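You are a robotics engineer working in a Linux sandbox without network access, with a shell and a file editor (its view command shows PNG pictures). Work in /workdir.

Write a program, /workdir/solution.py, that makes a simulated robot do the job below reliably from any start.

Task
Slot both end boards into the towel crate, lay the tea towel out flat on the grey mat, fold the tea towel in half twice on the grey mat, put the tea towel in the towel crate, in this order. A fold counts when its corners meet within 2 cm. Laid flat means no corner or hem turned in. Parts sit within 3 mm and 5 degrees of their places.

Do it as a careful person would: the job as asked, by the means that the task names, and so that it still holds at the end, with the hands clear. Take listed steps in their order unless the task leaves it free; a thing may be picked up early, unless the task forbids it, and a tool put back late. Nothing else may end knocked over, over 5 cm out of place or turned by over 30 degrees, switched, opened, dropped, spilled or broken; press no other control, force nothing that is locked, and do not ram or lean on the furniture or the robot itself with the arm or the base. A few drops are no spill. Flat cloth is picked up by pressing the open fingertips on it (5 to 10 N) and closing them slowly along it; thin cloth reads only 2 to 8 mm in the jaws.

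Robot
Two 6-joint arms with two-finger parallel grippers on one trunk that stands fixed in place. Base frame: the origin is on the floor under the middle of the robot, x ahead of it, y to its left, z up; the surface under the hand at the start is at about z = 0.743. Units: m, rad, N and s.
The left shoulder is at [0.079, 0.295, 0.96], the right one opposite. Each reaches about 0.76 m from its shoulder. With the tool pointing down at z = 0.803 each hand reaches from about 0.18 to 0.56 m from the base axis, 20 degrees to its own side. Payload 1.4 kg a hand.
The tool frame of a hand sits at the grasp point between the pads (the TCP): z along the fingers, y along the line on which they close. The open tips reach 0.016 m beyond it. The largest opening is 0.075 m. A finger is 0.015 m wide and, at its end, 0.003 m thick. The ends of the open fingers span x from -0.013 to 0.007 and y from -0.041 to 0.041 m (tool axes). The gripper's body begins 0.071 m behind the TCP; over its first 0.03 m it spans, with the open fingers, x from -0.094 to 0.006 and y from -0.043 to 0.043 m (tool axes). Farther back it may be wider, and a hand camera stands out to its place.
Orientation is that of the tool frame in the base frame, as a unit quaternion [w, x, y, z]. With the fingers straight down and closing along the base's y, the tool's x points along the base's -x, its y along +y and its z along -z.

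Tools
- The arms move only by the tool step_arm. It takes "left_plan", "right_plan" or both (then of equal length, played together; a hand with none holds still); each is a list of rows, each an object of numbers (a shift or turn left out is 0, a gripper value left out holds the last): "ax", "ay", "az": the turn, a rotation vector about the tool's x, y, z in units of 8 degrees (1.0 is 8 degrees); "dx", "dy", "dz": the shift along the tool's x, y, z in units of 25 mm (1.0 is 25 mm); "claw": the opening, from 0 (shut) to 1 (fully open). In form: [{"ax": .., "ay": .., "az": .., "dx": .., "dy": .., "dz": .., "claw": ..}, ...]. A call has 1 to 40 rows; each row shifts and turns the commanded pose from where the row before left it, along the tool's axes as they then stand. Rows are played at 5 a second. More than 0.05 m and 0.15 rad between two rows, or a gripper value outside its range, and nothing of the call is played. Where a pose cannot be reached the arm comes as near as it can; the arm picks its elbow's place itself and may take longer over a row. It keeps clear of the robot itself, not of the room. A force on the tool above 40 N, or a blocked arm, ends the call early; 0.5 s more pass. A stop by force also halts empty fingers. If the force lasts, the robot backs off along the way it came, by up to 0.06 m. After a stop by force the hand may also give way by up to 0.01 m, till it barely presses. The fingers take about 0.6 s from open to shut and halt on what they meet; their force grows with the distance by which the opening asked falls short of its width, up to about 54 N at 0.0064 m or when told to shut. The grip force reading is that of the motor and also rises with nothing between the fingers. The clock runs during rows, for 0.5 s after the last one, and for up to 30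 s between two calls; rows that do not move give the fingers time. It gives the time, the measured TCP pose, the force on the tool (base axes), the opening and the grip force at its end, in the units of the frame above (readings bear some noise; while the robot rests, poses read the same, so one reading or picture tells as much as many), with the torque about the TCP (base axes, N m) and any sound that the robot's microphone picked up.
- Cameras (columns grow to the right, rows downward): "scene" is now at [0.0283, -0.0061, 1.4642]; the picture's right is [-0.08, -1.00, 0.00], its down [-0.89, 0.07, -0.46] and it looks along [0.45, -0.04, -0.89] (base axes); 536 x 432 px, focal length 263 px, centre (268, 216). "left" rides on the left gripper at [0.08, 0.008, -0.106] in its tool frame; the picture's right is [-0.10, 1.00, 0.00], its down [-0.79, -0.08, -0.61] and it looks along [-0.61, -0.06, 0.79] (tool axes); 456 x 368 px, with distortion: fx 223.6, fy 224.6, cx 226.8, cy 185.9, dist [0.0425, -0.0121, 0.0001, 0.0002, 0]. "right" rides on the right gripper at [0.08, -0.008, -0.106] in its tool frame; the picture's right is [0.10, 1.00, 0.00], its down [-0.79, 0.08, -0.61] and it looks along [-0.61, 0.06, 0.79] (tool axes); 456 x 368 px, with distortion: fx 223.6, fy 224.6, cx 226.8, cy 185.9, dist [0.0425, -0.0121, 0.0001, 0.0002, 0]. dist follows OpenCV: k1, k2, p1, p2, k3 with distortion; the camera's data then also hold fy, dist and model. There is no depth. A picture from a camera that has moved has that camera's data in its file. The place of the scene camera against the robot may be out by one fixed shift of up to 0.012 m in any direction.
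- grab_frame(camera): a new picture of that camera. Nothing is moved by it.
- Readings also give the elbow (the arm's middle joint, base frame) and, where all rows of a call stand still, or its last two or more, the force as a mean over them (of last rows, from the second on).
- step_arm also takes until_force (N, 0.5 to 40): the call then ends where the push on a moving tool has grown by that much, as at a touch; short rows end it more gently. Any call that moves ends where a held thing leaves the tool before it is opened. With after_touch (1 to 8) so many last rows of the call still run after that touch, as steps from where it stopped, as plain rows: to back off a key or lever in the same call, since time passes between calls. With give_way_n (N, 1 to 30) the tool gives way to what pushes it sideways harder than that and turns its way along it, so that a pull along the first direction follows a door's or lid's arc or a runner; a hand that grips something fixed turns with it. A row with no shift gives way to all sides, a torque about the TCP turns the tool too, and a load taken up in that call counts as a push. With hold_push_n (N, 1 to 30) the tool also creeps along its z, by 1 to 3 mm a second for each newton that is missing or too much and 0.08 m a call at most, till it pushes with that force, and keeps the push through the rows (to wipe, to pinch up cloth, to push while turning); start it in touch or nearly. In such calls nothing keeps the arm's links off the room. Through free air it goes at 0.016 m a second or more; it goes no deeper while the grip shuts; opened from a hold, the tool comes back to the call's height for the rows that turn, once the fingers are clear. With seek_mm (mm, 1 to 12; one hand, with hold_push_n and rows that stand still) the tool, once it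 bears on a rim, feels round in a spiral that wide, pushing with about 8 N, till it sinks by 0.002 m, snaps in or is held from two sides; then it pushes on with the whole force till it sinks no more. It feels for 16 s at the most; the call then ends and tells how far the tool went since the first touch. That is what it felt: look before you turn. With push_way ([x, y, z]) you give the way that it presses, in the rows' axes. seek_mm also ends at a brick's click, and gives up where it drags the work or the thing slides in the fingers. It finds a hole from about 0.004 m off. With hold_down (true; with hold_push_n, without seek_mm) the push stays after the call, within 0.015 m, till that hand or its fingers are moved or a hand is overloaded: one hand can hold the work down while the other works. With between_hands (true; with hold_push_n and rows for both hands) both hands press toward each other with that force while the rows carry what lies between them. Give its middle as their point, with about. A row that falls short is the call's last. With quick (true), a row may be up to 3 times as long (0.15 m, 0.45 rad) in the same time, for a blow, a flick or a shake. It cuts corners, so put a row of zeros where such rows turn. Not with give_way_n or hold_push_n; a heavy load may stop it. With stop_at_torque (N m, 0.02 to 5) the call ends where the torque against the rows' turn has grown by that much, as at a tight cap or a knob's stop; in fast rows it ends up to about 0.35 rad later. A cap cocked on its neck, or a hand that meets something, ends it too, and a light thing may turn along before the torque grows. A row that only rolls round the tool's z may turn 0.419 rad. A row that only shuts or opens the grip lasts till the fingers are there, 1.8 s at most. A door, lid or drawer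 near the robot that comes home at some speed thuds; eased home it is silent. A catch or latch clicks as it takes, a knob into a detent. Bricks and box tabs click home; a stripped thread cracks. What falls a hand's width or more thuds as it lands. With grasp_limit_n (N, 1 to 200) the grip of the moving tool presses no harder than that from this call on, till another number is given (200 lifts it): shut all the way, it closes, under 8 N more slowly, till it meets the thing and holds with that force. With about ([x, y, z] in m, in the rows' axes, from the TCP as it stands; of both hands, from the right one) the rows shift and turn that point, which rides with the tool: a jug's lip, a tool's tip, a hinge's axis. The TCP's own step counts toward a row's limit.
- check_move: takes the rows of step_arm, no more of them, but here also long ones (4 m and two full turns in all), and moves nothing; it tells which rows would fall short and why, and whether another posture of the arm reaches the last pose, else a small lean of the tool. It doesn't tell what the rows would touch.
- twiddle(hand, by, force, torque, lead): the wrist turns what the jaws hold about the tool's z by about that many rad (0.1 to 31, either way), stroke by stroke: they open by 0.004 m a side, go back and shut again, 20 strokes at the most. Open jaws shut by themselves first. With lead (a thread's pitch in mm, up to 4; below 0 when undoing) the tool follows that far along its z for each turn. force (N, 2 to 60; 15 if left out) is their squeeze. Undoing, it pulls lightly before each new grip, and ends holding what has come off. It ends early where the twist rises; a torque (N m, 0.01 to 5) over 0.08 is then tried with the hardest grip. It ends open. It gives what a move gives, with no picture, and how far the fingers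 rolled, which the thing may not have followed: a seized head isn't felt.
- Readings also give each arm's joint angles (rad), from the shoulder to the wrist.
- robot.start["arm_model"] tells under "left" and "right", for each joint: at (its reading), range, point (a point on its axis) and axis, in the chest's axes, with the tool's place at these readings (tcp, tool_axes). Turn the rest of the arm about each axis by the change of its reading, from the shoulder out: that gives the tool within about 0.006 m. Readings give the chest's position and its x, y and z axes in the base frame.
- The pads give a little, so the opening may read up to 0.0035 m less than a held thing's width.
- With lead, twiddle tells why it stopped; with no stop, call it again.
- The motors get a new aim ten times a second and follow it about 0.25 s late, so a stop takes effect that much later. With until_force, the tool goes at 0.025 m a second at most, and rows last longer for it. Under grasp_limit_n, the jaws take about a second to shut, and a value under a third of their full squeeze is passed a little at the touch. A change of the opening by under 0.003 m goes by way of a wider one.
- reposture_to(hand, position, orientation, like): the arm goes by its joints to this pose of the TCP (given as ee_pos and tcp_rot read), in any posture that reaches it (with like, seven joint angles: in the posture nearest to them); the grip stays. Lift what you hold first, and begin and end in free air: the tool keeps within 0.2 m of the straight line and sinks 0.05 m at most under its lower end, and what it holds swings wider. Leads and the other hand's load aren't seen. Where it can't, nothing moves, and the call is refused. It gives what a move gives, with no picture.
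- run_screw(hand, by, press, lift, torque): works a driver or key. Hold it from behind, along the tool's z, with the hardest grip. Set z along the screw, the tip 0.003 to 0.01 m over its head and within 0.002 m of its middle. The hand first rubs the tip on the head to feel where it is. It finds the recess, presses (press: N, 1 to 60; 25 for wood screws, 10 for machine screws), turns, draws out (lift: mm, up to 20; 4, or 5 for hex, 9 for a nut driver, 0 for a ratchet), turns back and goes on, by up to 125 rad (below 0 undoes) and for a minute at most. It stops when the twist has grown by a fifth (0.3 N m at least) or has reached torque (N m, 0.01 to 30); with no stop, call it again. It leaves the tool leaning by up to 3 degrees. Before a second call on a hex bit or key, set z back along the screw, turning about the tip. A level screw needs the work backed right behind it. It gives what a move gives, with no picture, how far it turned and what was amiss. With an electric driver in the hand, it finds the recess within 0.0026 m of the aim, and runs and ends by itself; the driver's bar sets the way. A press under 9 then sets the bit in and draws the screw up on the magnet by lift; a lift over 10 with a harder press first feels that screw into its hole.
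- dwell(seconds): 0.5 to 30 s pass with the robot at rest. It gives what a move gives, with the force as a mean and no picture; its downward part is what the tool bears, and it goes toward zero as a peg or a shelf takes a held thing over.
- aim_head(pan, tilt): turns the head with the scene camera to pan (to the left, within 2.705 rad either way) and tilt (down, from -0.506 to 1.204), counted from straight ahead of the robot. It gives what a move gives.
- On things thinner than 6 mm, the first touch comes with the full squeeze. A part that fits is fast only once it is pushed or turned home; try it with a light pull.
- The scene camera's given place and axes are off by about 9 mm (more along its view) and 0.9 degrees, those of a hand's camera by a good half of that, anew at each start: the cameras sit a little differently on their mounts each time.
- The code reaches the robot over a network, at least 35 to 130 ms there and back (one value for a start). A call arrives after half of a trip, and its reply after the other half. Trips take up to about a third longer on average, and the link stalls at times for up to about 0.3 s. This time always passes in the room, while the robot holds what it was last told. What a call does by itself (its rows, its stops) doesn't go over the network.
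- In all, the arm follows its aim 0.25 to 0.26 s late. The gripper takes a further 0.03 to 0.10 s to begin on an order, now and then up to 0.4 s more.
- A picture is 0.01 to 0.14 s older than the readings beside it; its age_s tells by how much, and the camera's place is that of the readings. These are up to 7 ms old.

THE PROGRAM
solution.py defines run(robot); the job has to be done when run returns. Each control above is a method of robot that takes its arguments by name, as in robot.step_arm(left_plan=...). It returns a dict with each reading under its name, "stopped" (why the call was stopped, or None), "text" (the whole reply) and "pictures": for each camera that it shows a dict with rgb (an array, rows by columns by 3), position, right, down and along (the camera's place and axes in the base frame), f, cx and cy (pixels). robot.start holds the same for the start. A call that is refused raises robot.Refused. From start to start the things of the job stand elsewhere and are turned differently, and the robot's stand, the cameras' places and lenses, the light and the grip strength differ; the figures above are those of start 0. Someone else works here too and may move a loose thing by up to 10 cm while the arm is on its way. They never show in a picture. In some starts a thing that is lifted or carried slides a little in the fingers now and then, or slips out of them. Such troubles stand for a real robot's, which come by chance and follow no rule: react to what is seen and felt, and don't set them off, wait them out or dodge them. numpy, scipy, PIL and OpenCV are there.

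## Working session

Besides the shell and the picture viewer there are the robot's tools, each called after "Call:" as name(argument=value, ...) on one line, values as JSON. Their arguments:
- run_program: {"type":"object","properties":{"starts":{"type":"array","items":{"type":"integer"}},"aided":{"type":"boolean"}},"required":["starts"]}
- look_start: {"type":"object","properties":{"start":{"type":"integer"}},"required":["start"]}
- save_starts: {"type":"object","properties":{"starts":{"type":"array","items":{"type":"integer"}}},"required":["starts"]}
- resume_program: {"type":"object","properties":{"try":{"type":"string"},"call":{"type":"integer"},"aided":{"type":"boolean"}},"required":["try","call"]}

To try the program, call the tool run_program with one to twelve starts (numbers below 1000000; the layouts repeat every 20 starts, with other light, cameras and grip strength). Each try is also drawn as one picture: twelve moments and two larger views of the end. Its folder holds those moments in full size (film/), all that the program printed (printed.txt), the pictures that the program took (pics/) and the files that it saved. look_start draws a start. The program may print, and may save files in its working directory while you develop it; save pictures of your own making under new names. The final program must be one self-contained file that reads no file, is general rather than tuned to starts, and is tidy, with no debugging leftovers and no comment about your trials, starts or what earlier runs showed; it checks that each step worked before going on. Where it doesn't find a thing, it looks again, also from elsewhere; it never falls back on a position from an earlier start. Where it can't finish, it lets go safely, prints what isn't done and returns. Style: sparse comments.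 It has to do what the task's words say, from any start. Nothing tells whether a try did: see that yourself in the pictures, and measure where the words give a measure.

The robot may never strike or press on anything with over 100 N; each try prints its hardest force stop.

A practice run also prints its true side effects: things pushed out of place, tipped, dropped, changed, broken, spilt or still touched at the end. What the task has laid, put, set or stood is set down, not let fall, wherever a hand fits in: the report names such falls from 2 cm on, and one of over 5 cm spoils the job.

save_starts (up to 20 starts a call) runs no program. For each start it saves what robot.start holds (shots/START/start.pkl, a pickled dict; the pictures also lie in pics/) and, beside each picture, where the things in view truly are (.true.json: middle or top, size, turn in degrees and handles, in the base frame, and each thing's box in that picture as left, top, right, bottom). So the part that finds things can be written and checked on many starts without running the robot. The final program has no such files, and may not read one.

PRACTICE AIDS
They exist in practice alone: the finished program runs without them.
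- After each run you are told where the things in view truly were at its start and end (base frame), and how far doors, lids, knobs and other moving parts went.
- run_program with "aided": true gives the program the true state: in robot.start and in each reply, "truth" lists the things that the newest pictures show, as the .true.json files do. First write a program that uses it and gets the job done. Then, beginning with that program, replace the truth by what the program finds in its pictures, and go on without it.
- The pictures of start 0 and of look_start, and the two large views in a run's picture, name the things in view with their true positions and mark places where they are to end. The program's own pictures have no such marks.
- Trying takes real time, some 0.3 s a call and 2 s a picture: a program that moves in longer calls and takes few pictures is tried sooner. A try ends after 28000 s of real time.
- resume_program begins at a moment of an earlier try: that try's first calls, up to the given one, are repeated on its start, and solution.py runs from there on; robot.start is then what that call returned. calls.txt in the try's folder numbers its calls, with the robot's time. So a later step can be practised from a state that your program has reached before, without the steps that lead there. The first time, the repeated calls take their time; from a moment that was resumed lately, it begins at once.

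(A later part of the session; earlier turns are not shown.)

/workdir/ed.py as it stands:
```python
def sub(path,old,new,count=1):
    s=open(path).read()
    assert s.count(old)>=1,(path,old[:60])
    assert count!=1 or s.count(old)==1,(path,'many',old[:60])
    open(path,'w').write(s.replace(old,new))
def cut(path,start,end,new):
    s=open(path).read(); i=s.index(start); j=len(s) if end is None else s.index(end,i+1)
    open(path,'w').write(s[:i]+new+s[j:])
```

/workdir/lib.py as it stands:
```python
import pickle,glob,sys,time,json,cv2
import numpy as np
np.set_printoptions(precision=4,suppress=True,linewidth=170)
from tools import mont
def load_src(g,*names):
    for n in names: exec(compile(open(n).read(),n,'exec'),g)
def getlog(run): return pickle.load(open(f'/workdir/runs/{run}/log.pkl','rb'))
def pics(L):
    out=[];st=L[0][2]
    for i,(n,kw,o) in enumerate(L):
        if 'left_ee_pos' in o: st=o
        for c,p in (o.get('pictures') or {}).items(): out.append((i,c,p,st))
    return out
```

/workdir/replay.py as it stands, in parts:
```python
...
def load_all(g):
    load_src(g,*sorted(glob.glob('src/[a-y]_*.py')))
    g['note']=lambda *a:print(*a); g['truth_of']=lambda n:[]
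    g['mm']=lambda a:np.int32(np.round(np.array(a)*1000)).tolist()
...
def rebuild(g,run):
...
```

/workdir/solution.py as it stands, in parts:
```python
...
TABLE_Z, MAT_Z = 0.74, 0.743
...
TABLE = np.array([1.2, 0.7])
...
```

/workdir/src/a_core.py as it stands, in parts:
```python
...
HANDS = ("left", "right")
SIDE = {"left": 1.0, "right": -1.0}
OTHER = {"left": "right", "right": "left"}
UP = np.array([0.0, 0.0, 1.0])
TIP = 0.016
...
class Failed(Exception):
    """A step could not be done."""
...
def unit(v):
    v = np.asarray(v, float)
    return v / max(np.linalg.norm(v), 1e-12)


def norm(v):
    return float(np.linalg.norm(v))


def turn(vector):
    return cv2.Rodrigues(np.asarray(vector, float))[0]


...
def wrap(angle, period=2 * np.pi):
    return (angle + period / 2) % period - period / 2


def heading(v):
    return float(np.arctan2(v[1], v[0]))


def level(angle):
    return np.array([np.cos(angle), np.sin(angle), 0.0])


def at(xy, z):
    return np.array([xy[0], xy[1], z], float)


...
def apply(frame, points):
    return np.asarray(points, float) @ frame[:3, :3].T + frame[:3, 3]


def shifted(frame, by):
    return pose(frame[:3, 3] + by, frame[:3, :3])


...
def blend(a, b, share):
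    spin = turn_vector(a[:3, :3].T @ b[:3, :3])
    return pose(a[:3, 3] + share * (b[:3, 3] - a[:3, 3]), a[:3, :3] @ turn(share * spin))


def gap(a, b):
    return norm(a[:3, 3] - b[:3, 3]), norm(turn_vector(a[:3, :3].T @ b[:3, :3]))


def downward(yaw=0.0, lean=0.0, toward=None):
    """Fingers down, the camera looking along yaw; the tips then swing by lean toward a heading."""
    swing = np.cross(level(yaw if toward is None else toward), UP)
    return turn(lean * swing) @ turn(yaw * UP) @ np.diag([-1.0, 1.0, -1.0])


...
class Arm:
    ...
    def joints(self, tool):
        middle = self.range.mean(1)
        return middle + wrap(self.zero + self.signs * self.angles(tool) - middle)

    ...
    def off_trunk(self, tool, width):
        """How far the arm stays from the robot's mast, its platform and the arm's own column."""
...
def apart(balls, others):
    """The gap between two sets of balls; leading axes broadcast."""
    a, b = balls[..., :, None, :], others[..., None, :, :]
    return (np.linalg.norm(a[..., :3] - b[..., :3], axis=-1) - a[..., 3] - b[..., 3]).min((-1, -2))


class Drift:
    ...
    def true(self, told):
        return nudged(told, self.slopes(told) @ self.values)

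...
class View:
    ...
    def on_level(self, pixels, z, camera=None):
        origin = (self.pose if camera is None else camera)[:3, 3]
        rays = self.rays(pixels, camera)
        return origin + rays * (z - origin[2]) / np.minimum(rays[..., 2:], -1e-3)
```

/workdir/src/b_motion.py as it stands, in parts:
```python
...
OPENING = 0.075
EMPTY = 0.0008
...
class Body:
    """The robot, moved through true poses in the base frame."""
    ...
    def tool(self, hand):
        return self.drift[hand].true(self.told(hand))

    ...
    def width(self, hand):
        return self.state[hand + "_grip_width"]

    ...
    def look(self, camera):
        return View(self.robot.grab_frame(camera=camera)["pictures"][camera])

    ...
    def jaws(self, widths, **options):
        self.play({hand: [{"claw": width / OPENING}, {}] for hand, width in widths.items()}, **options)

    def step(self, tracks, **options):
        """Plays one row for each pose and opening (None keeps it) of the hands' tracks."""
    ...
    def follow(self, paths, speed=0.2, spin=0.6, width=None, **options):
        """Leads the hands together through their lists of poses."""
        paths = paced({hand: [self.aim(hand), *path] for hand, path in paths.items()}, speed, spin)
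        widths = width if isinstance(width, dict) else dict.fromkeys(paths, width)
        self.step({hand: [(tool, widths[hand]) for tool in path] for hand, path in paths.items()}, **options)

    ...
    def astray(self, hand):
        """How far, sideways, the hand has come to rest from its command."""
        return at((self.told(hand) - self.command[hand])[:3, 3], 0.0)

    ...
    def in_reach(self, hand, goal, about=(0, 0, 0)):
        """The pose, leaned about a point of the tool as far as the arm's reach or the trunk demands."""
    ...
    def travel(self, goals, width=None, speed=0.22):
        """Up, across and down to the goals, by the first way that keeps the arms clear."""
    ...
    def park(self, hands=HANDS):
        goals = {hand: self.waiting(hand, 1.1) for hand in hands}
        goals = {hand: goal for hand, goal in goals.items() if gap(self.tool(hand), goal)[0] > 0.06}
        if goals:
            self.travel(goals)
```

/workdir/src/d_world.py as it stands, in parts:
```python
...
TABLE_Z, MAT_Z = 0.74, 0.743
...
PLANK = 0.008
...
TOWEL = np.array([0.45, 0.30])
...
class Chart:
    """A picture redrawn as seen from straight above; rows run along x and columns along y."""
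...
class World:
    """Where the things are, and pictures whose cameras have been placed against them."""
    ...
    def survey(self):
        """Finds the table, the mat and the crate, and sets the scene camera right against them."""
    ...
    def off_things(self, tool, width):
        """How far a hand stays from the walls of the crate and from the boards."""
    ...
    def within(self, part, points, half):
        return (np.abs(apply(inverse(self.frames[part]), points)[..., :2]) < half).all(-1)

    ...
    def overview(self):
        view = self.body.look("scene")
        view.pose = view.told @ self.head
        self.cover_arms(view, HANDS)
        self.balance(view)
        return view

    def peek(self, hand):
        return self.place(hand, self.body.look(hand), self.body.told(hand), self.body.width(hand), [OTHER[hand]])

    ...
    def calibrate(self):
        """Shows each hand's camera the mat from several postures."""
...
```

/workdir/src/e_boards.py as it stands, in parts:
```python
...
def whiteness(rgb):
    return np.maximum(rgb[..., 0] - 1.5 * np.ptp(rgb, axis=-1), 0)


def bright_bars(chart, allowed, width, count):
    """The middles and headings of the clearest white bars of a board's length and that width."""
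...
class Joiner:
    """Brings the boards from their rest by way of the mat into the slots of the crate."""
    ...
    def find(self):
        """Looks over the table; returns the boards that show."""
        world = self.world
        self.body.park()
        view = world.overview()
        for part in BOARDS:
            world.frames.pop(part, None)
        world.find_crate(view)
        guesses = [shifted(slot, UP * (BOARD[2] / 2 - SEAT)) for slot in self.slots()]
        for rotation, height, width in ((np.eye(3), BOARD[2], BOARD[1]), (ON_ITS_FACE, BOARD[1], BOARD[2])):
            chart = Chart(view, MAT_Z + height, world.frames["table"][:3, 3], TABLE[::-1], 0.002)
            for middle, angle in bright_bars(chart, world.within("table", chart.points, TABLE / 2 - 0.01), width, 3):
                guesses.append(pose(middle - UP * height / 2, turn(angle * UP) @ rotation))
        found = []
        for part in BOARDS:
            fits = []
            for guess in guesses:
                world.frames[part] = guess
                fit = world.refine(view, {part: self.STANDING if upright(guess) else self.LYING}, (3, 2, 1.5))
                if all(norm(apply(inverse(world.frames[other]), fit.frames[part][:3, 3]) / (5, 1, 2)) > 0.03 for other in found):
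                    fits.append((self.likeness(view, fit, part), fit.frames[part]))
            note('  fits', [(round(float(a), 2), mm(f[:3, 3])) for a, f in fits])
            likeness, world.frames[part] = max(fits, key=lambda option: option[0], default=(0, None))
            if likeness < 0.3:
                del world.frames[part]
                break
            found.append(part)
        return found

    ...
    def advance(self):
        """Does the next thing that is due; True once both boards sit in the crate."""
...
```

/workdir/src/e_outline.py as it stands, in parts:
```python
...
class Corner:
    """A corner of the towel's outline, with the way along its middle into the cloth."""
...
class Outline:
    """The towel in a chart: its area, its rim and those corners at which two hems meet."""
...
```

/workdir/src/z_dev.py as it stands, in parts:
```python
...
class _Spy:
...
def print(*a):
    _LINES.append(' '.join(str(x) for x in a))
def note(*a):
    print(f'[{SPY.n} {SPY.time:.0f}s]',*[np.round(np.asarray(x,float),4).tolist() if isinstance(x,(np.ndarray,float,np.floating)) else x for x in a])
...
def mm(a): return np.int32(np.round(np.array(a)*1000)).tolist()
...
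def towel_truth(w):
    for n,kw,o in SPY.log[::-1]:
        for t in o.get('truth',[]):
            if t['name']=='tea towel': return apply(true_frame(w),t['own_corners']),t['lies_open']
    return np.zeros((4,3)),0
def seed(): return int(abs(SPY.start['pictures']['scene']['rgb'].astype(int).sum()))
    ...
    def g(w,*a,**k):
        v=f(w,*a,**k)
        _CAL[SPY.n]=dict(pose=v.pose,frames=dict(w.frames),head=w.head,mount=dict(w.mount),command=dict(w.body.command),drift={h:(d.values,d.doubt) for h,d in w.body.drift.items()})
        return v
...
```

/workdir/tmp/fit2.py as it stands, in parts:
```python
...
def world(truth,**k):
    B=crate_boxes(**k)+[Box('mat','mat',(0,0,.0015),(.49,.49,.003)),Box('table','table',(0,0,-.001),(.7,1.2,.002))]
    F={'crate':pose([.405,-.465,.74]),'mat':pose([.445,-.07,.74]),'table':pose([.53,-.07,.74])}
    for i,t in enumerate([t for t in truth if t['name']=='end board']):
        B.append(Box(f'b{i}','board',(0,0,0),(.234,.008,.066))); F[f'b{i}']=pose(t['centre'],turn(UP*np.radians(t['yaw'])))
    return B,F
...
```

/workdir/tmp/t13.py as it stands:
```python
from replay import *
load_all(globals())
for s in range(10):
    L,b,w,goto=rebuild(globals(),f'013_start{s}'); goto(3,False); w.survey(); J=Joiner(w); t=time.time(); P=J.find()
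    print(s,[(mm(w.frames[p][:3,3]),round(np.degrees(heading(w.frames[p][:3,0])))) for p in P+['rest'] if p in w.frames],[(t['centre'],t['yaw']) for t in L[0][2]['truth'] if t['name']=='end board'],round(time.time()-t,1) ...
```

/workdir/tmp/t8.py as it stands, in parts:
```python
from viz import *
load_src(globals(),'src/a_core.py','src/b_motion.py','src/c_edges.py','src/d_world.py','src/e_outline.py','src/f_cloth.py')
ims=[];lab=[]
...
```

```bash
cd /workdir && cat > tmp/p.py <<'E'
from ed import *
F='src/e_boards.py'
sub(F,'''            for middle, angle in bright_bars(chart, world.within("table", chart.points, TABLE / 2 - 0.01), width, 3):''','''            allowed = world.within("table", view.on_level(chart.pixels, TABLE_Z), TABLE / 2 - 0.025)
            for middle, angle in bright_bars(chart, allowed, width, 5):''')
sub(F,'1.5 * np.ptp','2.0 * np.ptp')
sub(F,"for a, f in fits])","for a, f in fits if a > .15])")
E
./py tmp/p.py; ./py tmp/t13.py | cut -c1-150
```

```text
  fits [(0.87, [312, 317, 776]), (0.9, [266, 298, 776])]
  fits [(0.87, [312, 317, 776])]
0 [([266, 298, 776], -68), ([312, 317, 776], -68), ([279, 306, 740], -68)] [([0.254, 0.306, 0.778], -67.0), ([0.3, 0.326, 0.778], -67.0)] 2.2
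  fits [(0.49, [223, 336, 776]), (0.72, [274, 346, 776])]
  fits [(0.49, [223, 336, 776])]
1 [([274, 346, 776], -82), ([223, 336, 776], -82)] [([0.223, 0.329, 0.778], -82.0), ([0.273, 0.336, 0.778], -82.0)] 2.1
  fits [(0.87, [322, 338, 776]), (0.83, [273, 349, 776])]
  fits [(0.83, [273, 349, 776])]
2 [([322, 338, 776], 78), ([273, 349, 776], 78), ([289, 345, 740], 77)] [([0.265, 0.355, 0.778], -102.0), ([0.314, 0.344, 0.778], -102.0)] 2.1
  fits [(0.85, [291, 365, 776]), (0.75, [341, 374, 776])]
  fits [(0.75, [341, 374, 776])]
3 [([291, 365, 776], -81), ([341, 374, 776], -81), ([307, 368, 740], -81)] [([0.29, 0.353, 0.778], -81.0), ([0.339, 0.36, 0.778], -81.0)] 2.4
  fits [(0.91, [321, 358, 776]), (0.88, [372, 357, 776])]
  fits [(0.88, [372, 357, 776])]
4 [([321, 358, 776], 88), ([372, 357, 776], 88), ([338, 356, 740], -90)] [([0.297, 0.355, 0.778], -92.0), ([0.347, 0.353, 0.778], -92.0)] 2.2
  fits [(0.68, [249, 318, 776]), (0.83, [299, 315, 776])]
  fits [(0.68, [249, 318, 776])]
5 [([299, 315, 776], 84), ([249, 318, 776], 84), ([265, 316, 740], 85)] [([0.237, 0.328, 0.778], -96.0), ([0.287, 0.323, 0.778], -96.0)] 2.8
  fits [(0.89, [330, 326, 776]), (0.87, [281, 318, 777])]
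  fits [(0.87, [281, 318, 777])]
6 [([330, 326, 776], -82), ([281, 318, 777], -82), ([296, 321, 740], -83)] [([0.275, 0.32, 0.778], -83.0), ([0.324, 0.327, 0.778], -83.0)] 2.6
  fits [(0.87, [311, 355, 776]), (0.76, [362, 365, 775])]
  fits [(0.76, [362, 365, 775])]
7 [([311, 355, 776], -84), ([362, 365, 775], -84), ([327, 358, 740], -83)] [([0.298, 0.356, 0.778], -84.0), ([0.348, 0.361, 0.778], -84.0)] 2.6
  fits [(0.81, [253, 317, 776]), (0.84, [304, 325, 776])]
  fits [(0.81, [253, 317, 776])]
8 [([304, 325, 776], -82), ([253, 317, 776], -82), ([270, 318, 740], -81)] [([0.242, 0.327, 0.778], -81.0), ([0.292, 0.335, 0.778], -81.0)] 2.6
  fits [(0.86, [267, 330, 776]), (0.88, [317, 337, 777])]
  fits [(0.86, [267, 330, 776])]
9 [([317, 337, 777], -82), ([267, 330, 776], -82), ([283, 333, 740], -83)] [([0.255, 0.318, 0.778], -82.0), ([0.305, 0.325, 0.778], -82.0)] 2.6
```

```bash
cd /workdir && cat > src/f_cloth.py <<'E'


# ---------------------------------------------------------------- handling cloth

PINCH = np.array([0.0, 0.0, TIP])
V = dict(width=0.045, margin=0.006, inset=0.012, kind=1, push=8.0, skim=0.0, sweep=0.5, edge=0.006, tilt=0.0)


def tips_at(point, rotation):
    return pose(point - rotation @ PINCH, rotation)


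class Hold:
    """A pinch: one finger stays at point while the other comes in to it along inward; mark is the rim point it is aimed by."""

    def __init__(self, point, inward, width, mark=None, cost=0.0):
        self.point, self.inward, self.width, self.mark, self.cost = at(point, MAT_Z), inward, width, mark, cost
        self.rotation = self.balls = None

    def pose(self, opened=1.0, rise=0.0):
        lift = rise + 0.007 * abs(self.rotation[2, 0])
        return tips_at(self.point - self.inward * opened * self.width / 2 + UP * lift, self.rotation)


class Hands:
    """What the two hands can do with cloth."""

    def __init__(self, world):
        self.world, self.body = world, world.body

    def tip(self, hand):
        return apply(self.body.tool(hand), PINCH)

    def holds(self, hand):
        return EMPTY < self.body.width(hand) < 0.025

    def outline(self):
        return Outline(Chart(self.world.overview(), CLOTH_Z, self.world.frames["table"][:3, 3] - (0.04, 0, 0), (0.78, 1.2), 0.002))

    def close_up(self, hand, point):
        return Outline(Chart(self.world.peek(hand), CLOTH_Z, point, 0.22, 0.001))

    def posed(self, hand, holds, tilt=0.0):
        """The ways in which the hand can take these holds."""
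        arm, drift, able = self.body.arms[hand], self.body.drift[hand], []
        for hold, side, lean in itertools.product(holds, (-1, 1), np.radians(range(-20, 41, 5))):
            option = copy.copy(hold)
            option.rotation = turn(tilt * np.cross(hold.inward, UP)) @ downward(heading(hold.inward) + side * np.pi / 2, lean)
            if arm.room(option.pose()) < 0:
                continue
            told = drift.told(option.pose())
            reach = min(arm.room(shifted(told, by)) for by in (UP * 0.02, UP * 0.02 + hold.inward * hold.width / 2))
            if reach < 0.05:
                continue
            room = min(arm.off_trunk(shifted(told, -UP * 0.015), hold.width), self.world.off_things(option.pose(), hold.width))
            if room > 0.004:
                option.balls = arm.balls(option.pose(0.5), hold.width)
                option.cost += (lean - 0.1) ** 2 + 30 * max(0.02 - room, 0) + 2 * max(0.15 - reach, 0) + 0.03 * arm.joints(told)[5] ** 2
                able.append(option)
        return able

    def choose(self, holds, tilt=0.0):
        """The cheapest hold for each hand that keeps the arms apart, and the cost; None if there is none."""
        able = {hand: self.posed(hand, options, tilt) for hand, options in holds.items()}
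        if not all(able.values()):
            return None, np.inf
        balls = [np.array([hold.balls for hold in able[hand]] if hand in able else
                          [self.body.arms[hand].balls(self.body.tool(hand), self.body.width(hand))]) for hand in HANDS]
        left, right = (np.array([hold.cost for hold in able[hand]] if hand in able else [0.0]) for hand in HANDS)
        room = apart(balls[0][:, None], balls[1][None])
        cost = np.where(room > 0.004, left[:, None] + right[None] + 30 * np.maximum(0.025 - room, 0), np.inf)
        best = dict(zip(HANDS, np.unravel_index(cost.argmin(), cost.shape)))
        return ({hand: able[hand][best[hand]] for hand in able} if np.isfinite(cost.min()) else None), cost.min()

    def chosen(self, holds, tilt=0.0):
        holds, _ = self.choose(holds, tilt)
        if holds is None:
            raise Failed("the towel is out of reach")
        return holds

    def aim(self, hand, hold):
        """Sets a hold right by a look from close by."""
        outline, mark = self.close_up(hand, hold.point), hold.mark
        corners = [corner for corner in outline.corners if norm(corner.point - mark.point) < 0.025 and corner.inward @ mark.inward > 0.8]
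        offsets = outline.points - mark.point
        near = (np.abs(offsets @ np.cross(UP, mark.inward)) < 0.012) & (np.abs(offsets @ mark.inward) < 0.03)
        if mark.quality > 0 and corners:
            shift = corners[0].point - mark.point
        elif near.any():
            shift = mark.inward * max((offsets[near] @ mark.inward).min(), -0.012)
        else:
            raise Failed("the towel is no longer where it was seen")
        hold.point, hold.mark = hold.point + shift, Corner(mark.point + shift, mark.inward, mark.quality)

    def pinch(self, holds, tries=3):
        """Presses the open fingertips on the cloth, shuts them and lifts a little; a hand that gets none tries wider."""
        body, tracks = self.body, {}
        above = {hand: body.in_reach(hand, hold.pose(rise=0.06), PINCH) for hand, hold in holds.items()}
        if all(gap(body.tool(hand), above[hand])[0] < 0.07 and gap(body.tool(hand), above[hand])[1] < 0.4 for hand in holds):
            body.follow({hand: [tool] for hand, tool in above.items()}, width=OPENING)
        else:
            body.travel(above, width=OPENING)
        for hand, hold in holds.items():
            self.aim(hand, hold)
            sink = body.sink(hand, V['push'])
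            tracks[hand] = ([(hold.pose(1, rise), hold.width) for rise in (0.008, 0, -sink / 2, -sink, -sink, -sink)]
                            + [(hold.pose(share, -sink), share * hold.width) for share in (*np.linspace(1, 0, 8)[1:], 0)]
                            + [(hold.pose(0, rise), 0) for rise in (-sink / 2, 0.005, 0.02)])
        body.follow({hand: [hold.pose(rise=0.02)] for hand, hold in holds.items()}, 0.07, width={hand: hold.width for hand, hold in holds.items()})
        body.step(tracks)
        note('pinch', {h: (mm(v.point), round(np.degrees(heading(v.inward))), round(v.width, 3), round(float(v.mark.quality), 2), round(float(v.inward @ v.mark.inward), 1), V['push'], V['margin'], body.width(h)) for h, v in holds.items()})
        missed = {hand: hold for hand, hold in holds.items() if body.width(hand) < 0.0013}
        if missed and tries > 1:
            body.jaws(dict.fromkeys(missed, 0.04))
            for hold in missed.values():
                wider = min(0.012, OPENING - hold.width)
                hold.point, hold.width = hold.point + hold.inward * wider + hold.mark.inward * 0.003, hold.width + wider
            self.pinch(missed, tries - 1)
        self.check(holds)

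    def check(self, hands):
        for hand in hands:
            if not self.holds(hand):
                raise Failed(f"the {hand} hand holds no cloth")

    def carry(self, lines, rotations, speed=0.18):
        """Leads the fingertips through lists of points while the hands turn evenly to their rotations."""
        body, paths = self.body, {}
        for hand, line in lines.items():
            start, end = body.aim(hand), pose(line[-1], rotations[hand])
            paths[hand] = [body.in_reach(hand, tips_at(np.array(point), blend(start, end, count / len(line))[:3, :3]), PINCH)
                           for count, point in enumerate(line, 1)]
        body.follow(paths, speed=speed)
        self.check(paths)

    def span(self):
        return norm(self.tip("left") - self.tip("right"))

    def tauten(self):
        """Draws the hands apart till the cloth between them is taut; returns its span."""
        body, way = self.body, unit(self.tip("left") - self.tip("right"))
        for _ in range(20):
            body.step({hand: [(shifted(body.aim(hand), SIDE[hand] * 0.012 * way), None)] for hand in HANDS})
            self.check(HANDS)
            lag = (body.astray("right") - body.astray("left")) @ way
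            if lag > 0.011 or self.span() > norm(TOWEL):
                break
        body.step({hand: [(shifted(body.aim(hand), -SIDE[hand] * (lag / 2 + 0.004) * way), None)] for hand in HANDS})
        note('taut', lag, self.span())
        return self.span()

    def rise(self, hands, by=0.06):
        body = self.body
        body.follow({hand: [body.in_reach(hand, shifted(body.aim(hand), UP * by), PINCH)] for hand in hands}, speed=0.12)

    def let_go(self, hands):
        self.body.jaws(dict.fromkeys(hands, 0.045))
        self.rise(hands)

    def unpinch(self, holds, sweep=0.0):
        """Sets pinched cloth down and lets its pleat out again; sweep strokes on outward by so many widths."""
        tracks = {}
        for hand, hold in holds.items():
            low = V['skim'] - self.body.sink(hand, 1)
            tracks[hand] = ([(hold.pose(0, rise), None) for rise in (0.004, low, low)]
                            + [(hold.pose(share, low), share * hold.width) for share in np.linspace(0, 1, 6)[1:]]
                            + [(hold.pose(1 + 2 * sweep * share, 0.008), None) for share in (0.25, 0.5, 0.75, 1, 1)]
                            + [(hold.pose(1 + 2 * sweep, 0.02), None)])
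        self.body.step(tracks)
        self.rise(holds, 0.045)
E
cat > src/g_spread.py <<'E'


# ---------------------------------------------------------------- laying the towel out

def corner_holds(corner, width, along=None):
    """Holds that pinch a corner along either hem or between them, the cheaper the nearer to a given way."""
    holds = []
    for side in (-1, 0, 1):
        inward = level(heading(corner.inward) + side * np.pi / 4)
        aside = level(heading(corner.inward) - side * np.pi / 4) * (V['inset'] if side else 0.003)
        cost = 0.0 if along is None else 5 * (1 - inward @ along)
        holds.append(Hold(corner.point + inward * (V['margin'] + width) + aside, inward, width, corner, cost))
    return holds


def rough_holds(outline, rim_point):
    """Wide holds just inside a point of the rim, or on a corner there."""
    near = outline.points[np.linalg.norm(outline.points - rim_point, axis=1) < 0.06]
    mark = Corner(rim_point, unit(near.mean(0) - rim_point), 0.0)
    ways = [level(heading(mark.inward) + turned) for turned in np.arange(-2, 2) * np.pi / 4]
    holds = [Hold(rim_point + (0.024 + 0.01 * way @ mark.inward) * mark.inward + 0.03 * way, way, 0.06, mark, 1.3 - 0.3 * way @ mark.inward)
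             for way in ways]
    for corner in outline.corners:
        if corner.quality > 0.4 and norm(corner.point - rim_point) < 0.04:
            holds += corner_holds(corner, V['width'])
    return holds


class Sheet:
    """The corners of a towel that lies open with its long hems across the robot's front."""

    def __init__(self, outline):
        self.centre = outline.points.mean(0)
        self.near, self.far = {}, {}
        for corner in sorted(outline.corners, key=lambda corner: corner.quality):
            if corner.quality > 0.5 and corner.inward @ unit(self.centre - corner.point) > 0.7:
                (self.near if corner.inward[0] > 0 else self.far)["left" if corner.inward[1] < 0 else "right"] = corner
        self.hems = [hem for hem in (self.near, self.far) if self.straight(hem)]
        self.flat = (len(self.hems) == 2 and outline.area > 0.94 * TOWEL.prod()
                     and all(abs(norm(self.far[hand].point - self.near[hand].point) - TOWEL[1]) < 0.015 for hand in HANDS))

    @staticmethod
    def straight(hem):
        if len(hem) < 2:
            return False
        way = hem["left"].point - hem["right"].point
        return -0.05 < norm(way) - TOWEL[0] < 0.025 and all(abs(SIDE[hand] * hem[hand].inward @ unit(way) + 0.707) < 0.2 for hand in HANDS)


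class Spreader:
    """Opens the towel by hanging it from ever better holds and drawing it over the mat."""

    def __init__(self, hands):
        self.hands, self.world, self.body = hands, hands.world, hands.body
        self.middle = self.world.frames["mat"][:3, 3] + (0, 0.01, 0)
        self.chance = np.random.default_rng(0)

    def take_anywhere(self, outline):
        centre = outline.points.mean(0)
        best = None, np.inf
        for angle in np.arange(8) * np.pi / 4:
            point = outline.rim[(outline.rim @ level(angle)).argmax()]
            hand = HANDS[int(point[1] < 0)]
            holds, cost = self.hands.choose({hand: rough_holds(outline, point)})
            cost += 3 * abs(norm((point - self.body.arms[hand].base)[:2]) - 0.4) - 10 * norm(point - centre) + self.chance.random()
            best = min(best, (holds, cost), key=lambda option: option[1])
        if best[0] is None:
            raise Failed("the towel is out of reach")
        self.hands.pinch(best[0])
        return next(iter(best[0]))

    def trail(self, hand):
        """Hangs the towel from one hand and draws it over the mat; the other hand takes the corner that trails."""
        hands, side, y = self.hands, SIDE[hand], self.middle[1]
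        start = hands.tip(hand)
        hands.carry({hand: [at(start, max(start[2], 0.9)), (0.46, start[1], 1.13), (0.5, y + side * 0.1, 1.23), (0.5, y - side * 0.03, 1.2)]},
                    {hand: downward(-side * 0.7)}, 0.22)
        hands.carry({hand: [(0.5, y - side * 0.03, 1.14), (0.46, y + side * 0.12, 1.02), (0.42, y + side * 0.27, 0.92),
                            (0.41, y + side * 0.38, 0.9)]}, {hand: downward()}, 0.15)
        for _ in range(3):
            outline, tip = hands.outline(), hands.tip(hand)
            tail = outline.rim[(outline.rim[:, 1] * side).argmin()]
            short = side * (y - tail[1])
            if short < 0.0 or abs(tip[1]) > 0.5:
                break
            hands.carry({hand: [tip + (0, side * (short + 0.04), 0)]}, {hand: downward()}, 0.12)
        hands.pinch(hands.chosen({OTHER[hand]: rough_holds(outline, tail)}))

    def draw(self, line, span, rotations=dict.fromkeys(HANDS, downward()), speed=0.18):
        self.hands.carry({hand: np.add(line, (0, SIDE[hand] * span / 2, 0)) for hand in HANDS}, rotations, speed)

    def hang(self, rotations=dict.fromkeys(HANDS, downward())):
        """Lifts the towel between both hands."""
        tips = {hand: self.hands.tip(hand) for hand in HANDS}
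        centre, across = sum(tips.values()) / 2, tips["left"] - tips["right"]
        turned, half = wrap(heading(across) - np.pi / 2), norm(across) / 2 - 0.003
        lines = {hand: [at(centre + share ** 1.5 * ((0.46, self.middle[1], 0) - centre), centre[2] + share * (1.1 - centre[2]))
                        + SIDE[hand] * half * level(np.pi / 2 + turned * (1 - share)) for share in np.linspace(0, 1, 7)[1:]]
                 for hand in HANDS}
        self.hands.carry(lines, rotations)

    def lay(self, span, x, y, rotations=dict.fromkeys(HANDS, downward())):
        """Lowers the hanging towel while drawing it over the mat till the hands are at x."""
        line = np.linspace((0.62 if x < self.middle[0] else 0.25, y, MAT_Z + TOWEL[1] + 0.01), (x, y, MAT_Z + 0.02), 9)
        line[:, 2] -= 0.02 * np.sin(np.linspace(0, np.pi, 9))
        self.draw([line[0] + UP * 0.02], span, rotations, 0.12)
        self.body.look('scene')
        self.draw(line, span, rotations, 0.14)

    def take_neighbour(self, hand):
        """Lets go, and pinches the corner at the end of the long hem that runs from the other hand."""
        hands = self.hands
        released, held = (at(hands.tip(which), CLOTH_Z) for which in (hand, OTHER[hand]))
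        hands.let_go([hand])
        self.body.park([hand])
        outline = hands.outline()
        corners = [corner.point for corner in outline.corners
                   if corner.quality > 0.3 and corner.point[0] > released[0] + 0.1 and norm(corner.point - held) > 0.31]
        note('neighbours', [(mm(c.point), round(c.quality, 2), round(norm(c.point - held), 2)) for c in outline.corners])
        points = np.array(corners) if corners else outline.rim
        hands.pinch(hands.chosen({hand: rough_holds(outline, points[(points @ (1, 0.5 * SIDE[hand], 0)).argmax()])}))

    def open_up(self, outline):
        """From any heap to a towel that lies about open."""
        hands, hand = self.hands, self.take_anywhere(outline)
        for _ in range(4):
            self.trail(hand)
            self.hang()
            if hands.tauten() > 0.36:
                self.lay(hands.span(), 0.3, self.middle[1] + 0.03)
                self.take_neighbour(hand)
                self.hang()
                if 0.3 < hands.tauten() < TOWEL[0]:
                    self.lay(hands.span(), 0.59, self.middle[1])
                    hands.let_go(HANDS)
                    return
                hand = OTHER[hand]
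            self.body.jaws({hand: OPENING})
            self.body.park([hand])
            hand = OTHER[hand]
        raise Failed("the towel does not come open")

    def relay(self, hem):
        """Takes a straight hem by its corners and lays the towel down anew, the same face up."""
        hands = self.hands
        inward = unit(sum(corner.inward for corner in hem.values()))
        holds = hands.chosen({hand: corner_holds(hem[hand], V['width'], unit(inward * min(V['kind'], 1) - SIDE[hand] * level(np.pi / 2) * min(2 - V['kind'], 1))) for hand in HANDS})
        hands.pinch(holds)
        ends = {hand: hold.mark.point for hand, hold in holds.items()}
        spin = turn(UP * wrap(np.pi / 2 - heading(ends["left"] - ends["right"])))
        goal = at(self.middle + (-0.195 if inward[0] > 0 else 0.13, 0, 0), CLOTH_Z)
        holds = hands.chosen({hand: [Hold(goal + spin @ (hold.point - sum(ends.values()) / 2), spin @ hold.inward, hold.width)]
                              for hand, hold in holds.items()})
        rotations = {hand: hold.rotation for hand, hold in holds.items()}
        self.hang(rotations)
        self.lay(norm(holds["left"].point - holds["right"].point), *(holds["left"].point + holds["right"].point)[:2] / 2, rotations)
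        hands.unpinch(holds)

    def put_down(self):
        """Lays whatever is held on the mat and lets go."""
        hands = self.hands
        held = [hand for hand in HANDS if hands.holds(hand)]
        if len(held) == 1 and hands.tip(held[0])[2] > 0.8:
            hand = held[0]
            self.body.park([OTHER[hand]])
            line = np.linspace((0.45, self.middle[1] - SIDE[hand] * 0.05, 1.05), (0.36, self.middle[1] + SIDE[hand] * 0.17, 0.77), 4)
            hands.carry({hand: line}, {hand: downward()})
        elif held and hands.tip(held[0])[2] > 0.8:
            self.lay(min(hands.span(), 0.42), 0.32, self.middle[1])
        if held:
            hands.let_go(held)
E
cat > src/h_fold.py <<'E'


# ---------------------------------------------------------------- folding and stowing

def arch(start, end, height):
    angles = np.linspace(0, np.pi, 13)[2:-1, None]
    line = start + (end - start) * (1 - np.cos(angles)) / 2 + UP * height * np.sin(angles)
    return [*line, end + UP * 0.015]


def end_of(outline, way):
    """The middle of that end of a folded towel that lies in a direction."""
    along = outline.points @ way
    band = outline.points[(along > along.max() - 0.05) & (along < along.max() - 0.025)]
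    across = np.cross(UP, way)
    middle = ((band @ across).min() + (band @ across).max()) / 2
    line = outline.points[np.abs(outline.points @ across - middle) < 0.01]
    return Corner(at(way * (line @ way).max() + across * middle, CLOTH_Z), -way, 0.0)


class Folder:
    def __init__(self, hands):
        self.hands, self.world, self.body = hands, hands.world, hands.body

    def fold_lengthwise(self, sheet):
        hands = self.hands
        way = unit(sum(sheet.near[hand].point - sheet.far[hand].point for hand in HANDS))
        mirror = np.eye(3) - 2 * np.outer(way, way)
        holds = hands.chosen({hand: corner_holds(sheet.far[hand], V['width'], unit(way * min(V['kind'], 1) - SIDE[hand] * level(np.pi / 2) * min(2 - V['kind'], 1))) for hand in HANDS})
        hands.pinch(holds)
        goals = hands.chosen({hand: [Hold(sheet.near[hand].point + mirror @ (hold.point - hold.mark.point),
                                          turn(UP * turned) @ mirror @ hold.inward, hold.width, cost=2 * abs(turned))
                                     for turned in np.radians(range(-45, 46, 15))] for hand, hold in holds.items()})
        for hand, goal in goals.items():
            if goal.rotation[:, 1] @ goal.inward * (holds[hand].rotation[:, 1] @ holds[hand].inward) * (1 if V['kind'] else -1) > 0:
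                note('other way round', hand)
        hands.carry({hand: arch(holds[hand].point, goals[hand].point, 0.085) for hand in HANDS}, {hand: goals[hand].rotation for hand in HANDS}, 0.1)
        self.body.look('left'); self.body.look('right')
        hands.unpinch(goals, V['sweep'])

    def take_end(self, hand, end):
        holds = self.hands.chosen({hand: [Hold(end.point + end.inward * (V['edge'] + V['width']), end.inward, V['width'], end)]}, V['tilt'])
        self.hands.pinch(holds)
        self.body.look(hand)
        return holds[hand]

    def fold_across(self, outline):
        hands, way = self.hands, level(np.pi / 2)
        hold = self.take_end("left", end_of(outline, way))
        flap = norm(hold.point - hold.mark.point)
        top = at((hold.point[0], self.world.frames["mat"][1, 3] - 0.03 + TOWEL[0] - flap - 0.04), MAT_Z + 0.1)
        hands.carry({"left": np.linspace(hands.tip("left"), top, 4)}, {"left": hold.rotation}, 0.08)
        end = end_of(hands.outline(), -way)
        goals = hands.chosen({"left": [Hold(end.point + end.inward * flap, end.inward, hold.width)]})
        line = np.linspace(top, goals["left"].point + UP * 0.02, 9) + np.outer(np.sin(np.linspace(0, np.pi, 9)), UP * 0.08)
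        hands.carry({"left": line}, {"left": goals["left"].rotation}, 0.1)
        self.body.look('left'); self.body.look('scene')
        hands.unpinch(goals, V['sweep'])

    def stow(self, outline):
        hands = self.hands
        hold = self.take_end("right", end_of(outline, level(-np.pi / 2)))
        crate = self.world.frames["crate"][:3, 3]
        goal = Hold(crate + (-0.07, 0, 0), level(0), hold.width)
        goal.point[2] = TABLE_Z + PLANK + 0.004
        goal.rotation = downward(-np.pi / 2)
        hands.carry({"right": [hold.point + (0, 0.05, 0.12), hold.point + (0, 0.07, 0.22), hold.point + (0.05, 0, 0.3)]}, {"right": downward()}, 0.1)
        self.body.look('scene')
        hands.carry({"right": np.linspace(hands.tip("right"), goal.point + (0.17, 0, 0.3), 5)}, {"right": goal.rotation}, 0.12)
        hands.carry({"right": np.linspace(goal.point + (0.18, 0, 0.2), goal.point + UP * 0.02, 6)}, {"right": goal.rotation}, 0.1)
        hands.unpinch({"right": goal})
E
cat > tmp/x5.py <<'E'

def run(robot):
    b=Body(robot); w=World(b); w.survey(); w.calibrate(); J=Joiner(w)
    for _ in range(8):
        try:
            if J.advance(): note('BOARDS DONE'); break
        except Failed as e:
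            note('failed',e)
            try: J.put_down()
            except Failed as e: note('failed again',e); b.jaws({h:.05 for h in HANDS}); J.hand=None
    H=Hands(w); S=Spreader(H); F=Folder(H)
    rng=np.random.default_rng(seed()); pick=lambda *a:float(rng.choice(a))
    def rep(t): c,o=towel_truth(w); note(t,mm(c),o)
    def both(t): w.peek('left'); w.peek('right'); rep(t)
    end=SPY.time+300; relays=0
    while SPY.time<end:
        try:
            b.park(); o=H.outline(); sh=Sheet(o); rep('look %.2f %d %s'%(o.area/TOWEL.prod(),len(sh.hems),sh.flat))
            V.update(width=pick(.032,.045),margin=pick(.004,.009),push=pick(7,11),kind=pick(1,2,1,2,0),skim=pick(0,.01),sweep=pick(0,.5)); note('VAR',V)
            if sh.flat or len(sh.hems)==2 and relays>1:
                F.fold_lengthwise(sh); both('FOLD1'); b.park()
                V.update(width=pick(.045,.06),edge=pick(.006,-.008)); V['tilt']=.08*(V['edge']<0); note('VAR',V)
                F.fold_across(H.outline()); w.peek('left'); rep('FOLD2'); b.park()
                F.stow(H.outline()); w.peek('right'); rep('STOWED'); break
            elif sh.hems: relays+=1; S.relay(sh.hems[0]); both('RELAID')
            else: S.open_up(o)
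        except Failed as e:
            note('failed',e)
            try: S.put_down()
            except Failed as e: note('failed again',e); b.jaws({h:.05 for h in HANDS})
    b.park(); w.overview()
E
cat > tmp/p.py <<'E'
from ed import *
F='src/f_cloth.py'
sub(F,"def __init__(self, point, inward, width, mark=None, cost=0.0):","def __init__(self, point, inward, width, mark=None, cost=0.0, sides=(-1, 1)):")
sub(F,"        self.rotation = self.balls = None\n","        self.sides, self.rotation, self.balls = sides, None, None\n")
sub(F,"""            option = copy.copy(hold)
""","""            option = copy.copy(hold)
            option.sides = np.array([side])
""")
sub(F,"if arm.room(option.pose()) < 0:","if side not in hold.sides or arm.room(option.pose()) < 0:")
sub('src/g_spread.py',"spin @ hold.inward, hold.width)]","spin @ hold.inward, hold.width, sides=hold.sides)]")
H='src/h_fold.py'
cut(H,"        for hand, goal in goals.items():","        hands.carry({hand: arch","")
sub(H,"cost=2 * abs(turned))","cost=2 * abs(turned), sides=hold.sides * (-1 if hold.inward @ way > 0.4 else 1))")
sub(H,"end.inward * flap, end.inward, hold.width)","end.inward * flap, end.inward, hold.width, sides=-hold.sides)")
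E
./py tmp/p.py
cat > fake.py <<'E'
# kinematic stand-in for the robot, to catch crashes before a run
from replay import *
def fake_world(g,run='013_start1'):
    L,b,w,goto=rebuild(g,run); pose,turn,Rot=g['pose'],g['turn'],g['Rotation']
    goto(3,False); w.survey(); del b.park
    class F:
        class Refused(Exception): pass
        rows=0; held=.002
        def step_arm(s,**kw):
            st=dict(b.state); st['stopped']=None; TT={}; said=0
            assert len({len(v) for k,v in kw.items() if 'plan' in k})==1
            for h in g['HANDS']:
                T=b.told(h); TT[h]=[T]
                for r in kw.get(h+'_plan',[]):
                    d=np.array([r.get(k,0) for k in('dx','dy','dz')])*.025; a=np.radians(8)*np.array([r.get(k,0) for k in('ax','ay','az')])
                    assert np.linalg.norm(d)<.05*(1+2*('quick' in kw)) and np.linalg.norm(a)<.15,(d,a)
                    T=T@pose(d,turn(a)); TT[h].append(T)
                    if 'claw' in r: st[h+'_grip_width']=max(r['claw']*.075,s.held)
                    A=b.arms[h]; wd=st[h+'_grip_width']; e=(A.room(T),A.off_trunk(T,wd),w.off_things(b.drift[h].true(T),wd) if s.held<.005 else 1)
                    if (e[0]<.02 or min(e)<0) and said<2: said+=1; print('  tight',sys._getframe(3).f_code.co_name,sys._getframe(4).f_code.co_name,h,T[:3,3].round(3),np.round(e,3))
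                x,y,z,ww=Rot.from_matrix(T[:3,:3]).as_quat(); st[h+'_tcp_rot']=[ww,x,y,z]; st[h+'_ee_pos']=T[:3,3].tolist()
            B=[np.array([b.arms[h].balls(T,0.02) for T in TT[h]]) for h in g['HANDS']]
            if g['apart'](*B).min()<0: print('  arms close',g['apart'](*B).min().round(3))
            s.rows+=max(map(len,TT.values()))+3
            return st
        def grab_frame(s,camera): return [o for n,kw,o in L if n=='grab_frame' and kw['camera']==camera][0]
    b.robot=F()
    return L,b,w,goto,b.robot
def fake_outline(g,w,centre,size,angle=0):
    v=w.overview(); c=g['Chart'](v,g['CLOTH_Z'],(.5,-.07),(.78,1.2),.002); c.seen[:]=True
    q=(c.points-g['at'](centre,0))@g['turn'](g['UP']*angle); q=q[...,:2]+np.array(size)/2
    m=((q>0)&(q<size)).all(-1); st=(np.abs((q/.0375)%1-.5)<.13).sum(-1)
    c.rgb[:]=(88,95,101); c.rgb[m]=np.array([(215,215,210),(200,140,140),(170,60,60)])[st[m]]
    return g['Outline'](c)
E
cat > tmp/t4.py <<'E'
from fake import *
load_all(globals()); note=lambda *a:None
L,b,w,goto,R=fake_world(globals()); t=time.time()
J=Joiner(w); P=J.find(); J.find=lambda:b.park() or P; J.sight=lambda *a:None; R.held=.007
for k in range(6):
    if J.advance(): break
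print('boards',k,R.rows/5,time.time()-t); R.held=.002
H=Hands(w); S=Spreader(H); F=Folder(H); H.aim=lambda *a:None; H.tauten=lambda:.38
fo=lambda *a:fake_outline(globals(),w,*a)
o=H.outline(); Q=[fo((.45,.15),(.1,.3),.5),fo((.42,-.05),(.22,.3))]; H.outline=lambda:Q.pop(0)
S.open_up(o); print('open',R.rows/5,time.time()-t)
for k in (0,1,2):
    print('kind',k); V['kind']=k; b.park(); sh=Sheet(fo((.47,-.06),(.3,.45))); print(sh.flat); S.relay(sh.hems[0]); b.park()
    sh=Sheet(fo((.4,-.06),(.3,.45))); print('away'); S.relay(sh.hems[1]); b.park(); print('fold'); F.fold_lengthwise(sh)
for V['edge'],V['tilt'] in ((.006,0),(-.008,.08)):
    b.park(); Q=[fo((.325,.1),(.15,.4))]; F.fold_across(fo((.325,-.06),(.15,.45))); b.park(); print('stow'); F.stow(fo((.325,.01),(.15,.225)))
print(R.rows/5,time.time()-t)
E
./py tmp/t4.py
```

```text
  tight follow move left [0.056 0.566 0.857] [ 0.603 -0.     1.   ]
  tight follow move left [0.065 0.57  0.856] [ 0.599 -0.001  1.   ]
  tight follow move left [0.249 0.692 0.813] [ 0.407 -0.002  1.   ]
  tight follow move left [0.234 0.693 0.815] [ 0.417 -0.018  1.   ]
  tight follow move left [-0.273  0.697  0.914] [-0.128  0.057  1.   ]
  tight follow move left [-0.257  0.678  0.913] [-0.153  0.056  1.   ]
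  tight follow move left [0.078 0.57  0.821] [ 0.608 -0.037  1.   ]
  tight follow move left [0.078 0.57  0.816] [ 0.61  -0.042  1.   ]Traceback (most recent call last):
  File "/workdir/tmp/t4.py", line 6, in <module>
    if J.advance(): break
       ~~~~~~~~~^^
  File "src/e_boards.py", line 253, in advance
    self.stand()
    ~~~~~~~~~~^^
  File "src/e_boards.py", line 182, in stand
    self.release()
    ~~~~~~~~~~~~^^
  File "src/e_boards.py", line 171, in release
    body.step({hand: [(here, None)] + [(here, width) for width in (0.006, 0.009, 0.012, 0.012, 0.02, 0.03)]})
    ~~~~~~~~~^^^^^^^^^^^^^^^^^^^^^^^^^^^^^^^^^^^^^^^^^^^^^^^^^^^^^^^^^^^^^^^^^^^^^^^^^^^^^^^^^^^^^^^^^^^^^^^^
  File "src/b_motion.py", line 90, in step
    reason = self.play(rows, **options)
  File "src/b_motion.py", line 69, in play
    self.state = self.robot.step_arm(**{hand + "_plan": plan for hand, plan in rows.items()}, **options)
                 ~~~~~~~~~~~~~~~~~~~^^^^^^^^^^^^^^^^^^^^^^^^^^^^^^^^^^^^^^^^^^^^^^^^^^^^^^^^^^^^^^^^^^^^
  File "/workdir/fake.py", line 16, in step_arm
    assert np.linalg.norm(d)<.05*(1+2*('quick' in kw)) and np.linalg.norm(a)<.15,(d,a)
           ^^^^^^^^^^^^^^^^^^^^^^^^^^^^^^^^^^^^^^^^^^^^^^^^^^^^^^^^^^^^^^^^^^^^^
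AssertionError: (array([-0.2727,  0.2566, -0.0492]), array([ 0.1434, -0.0125, -1.092 ]))
```

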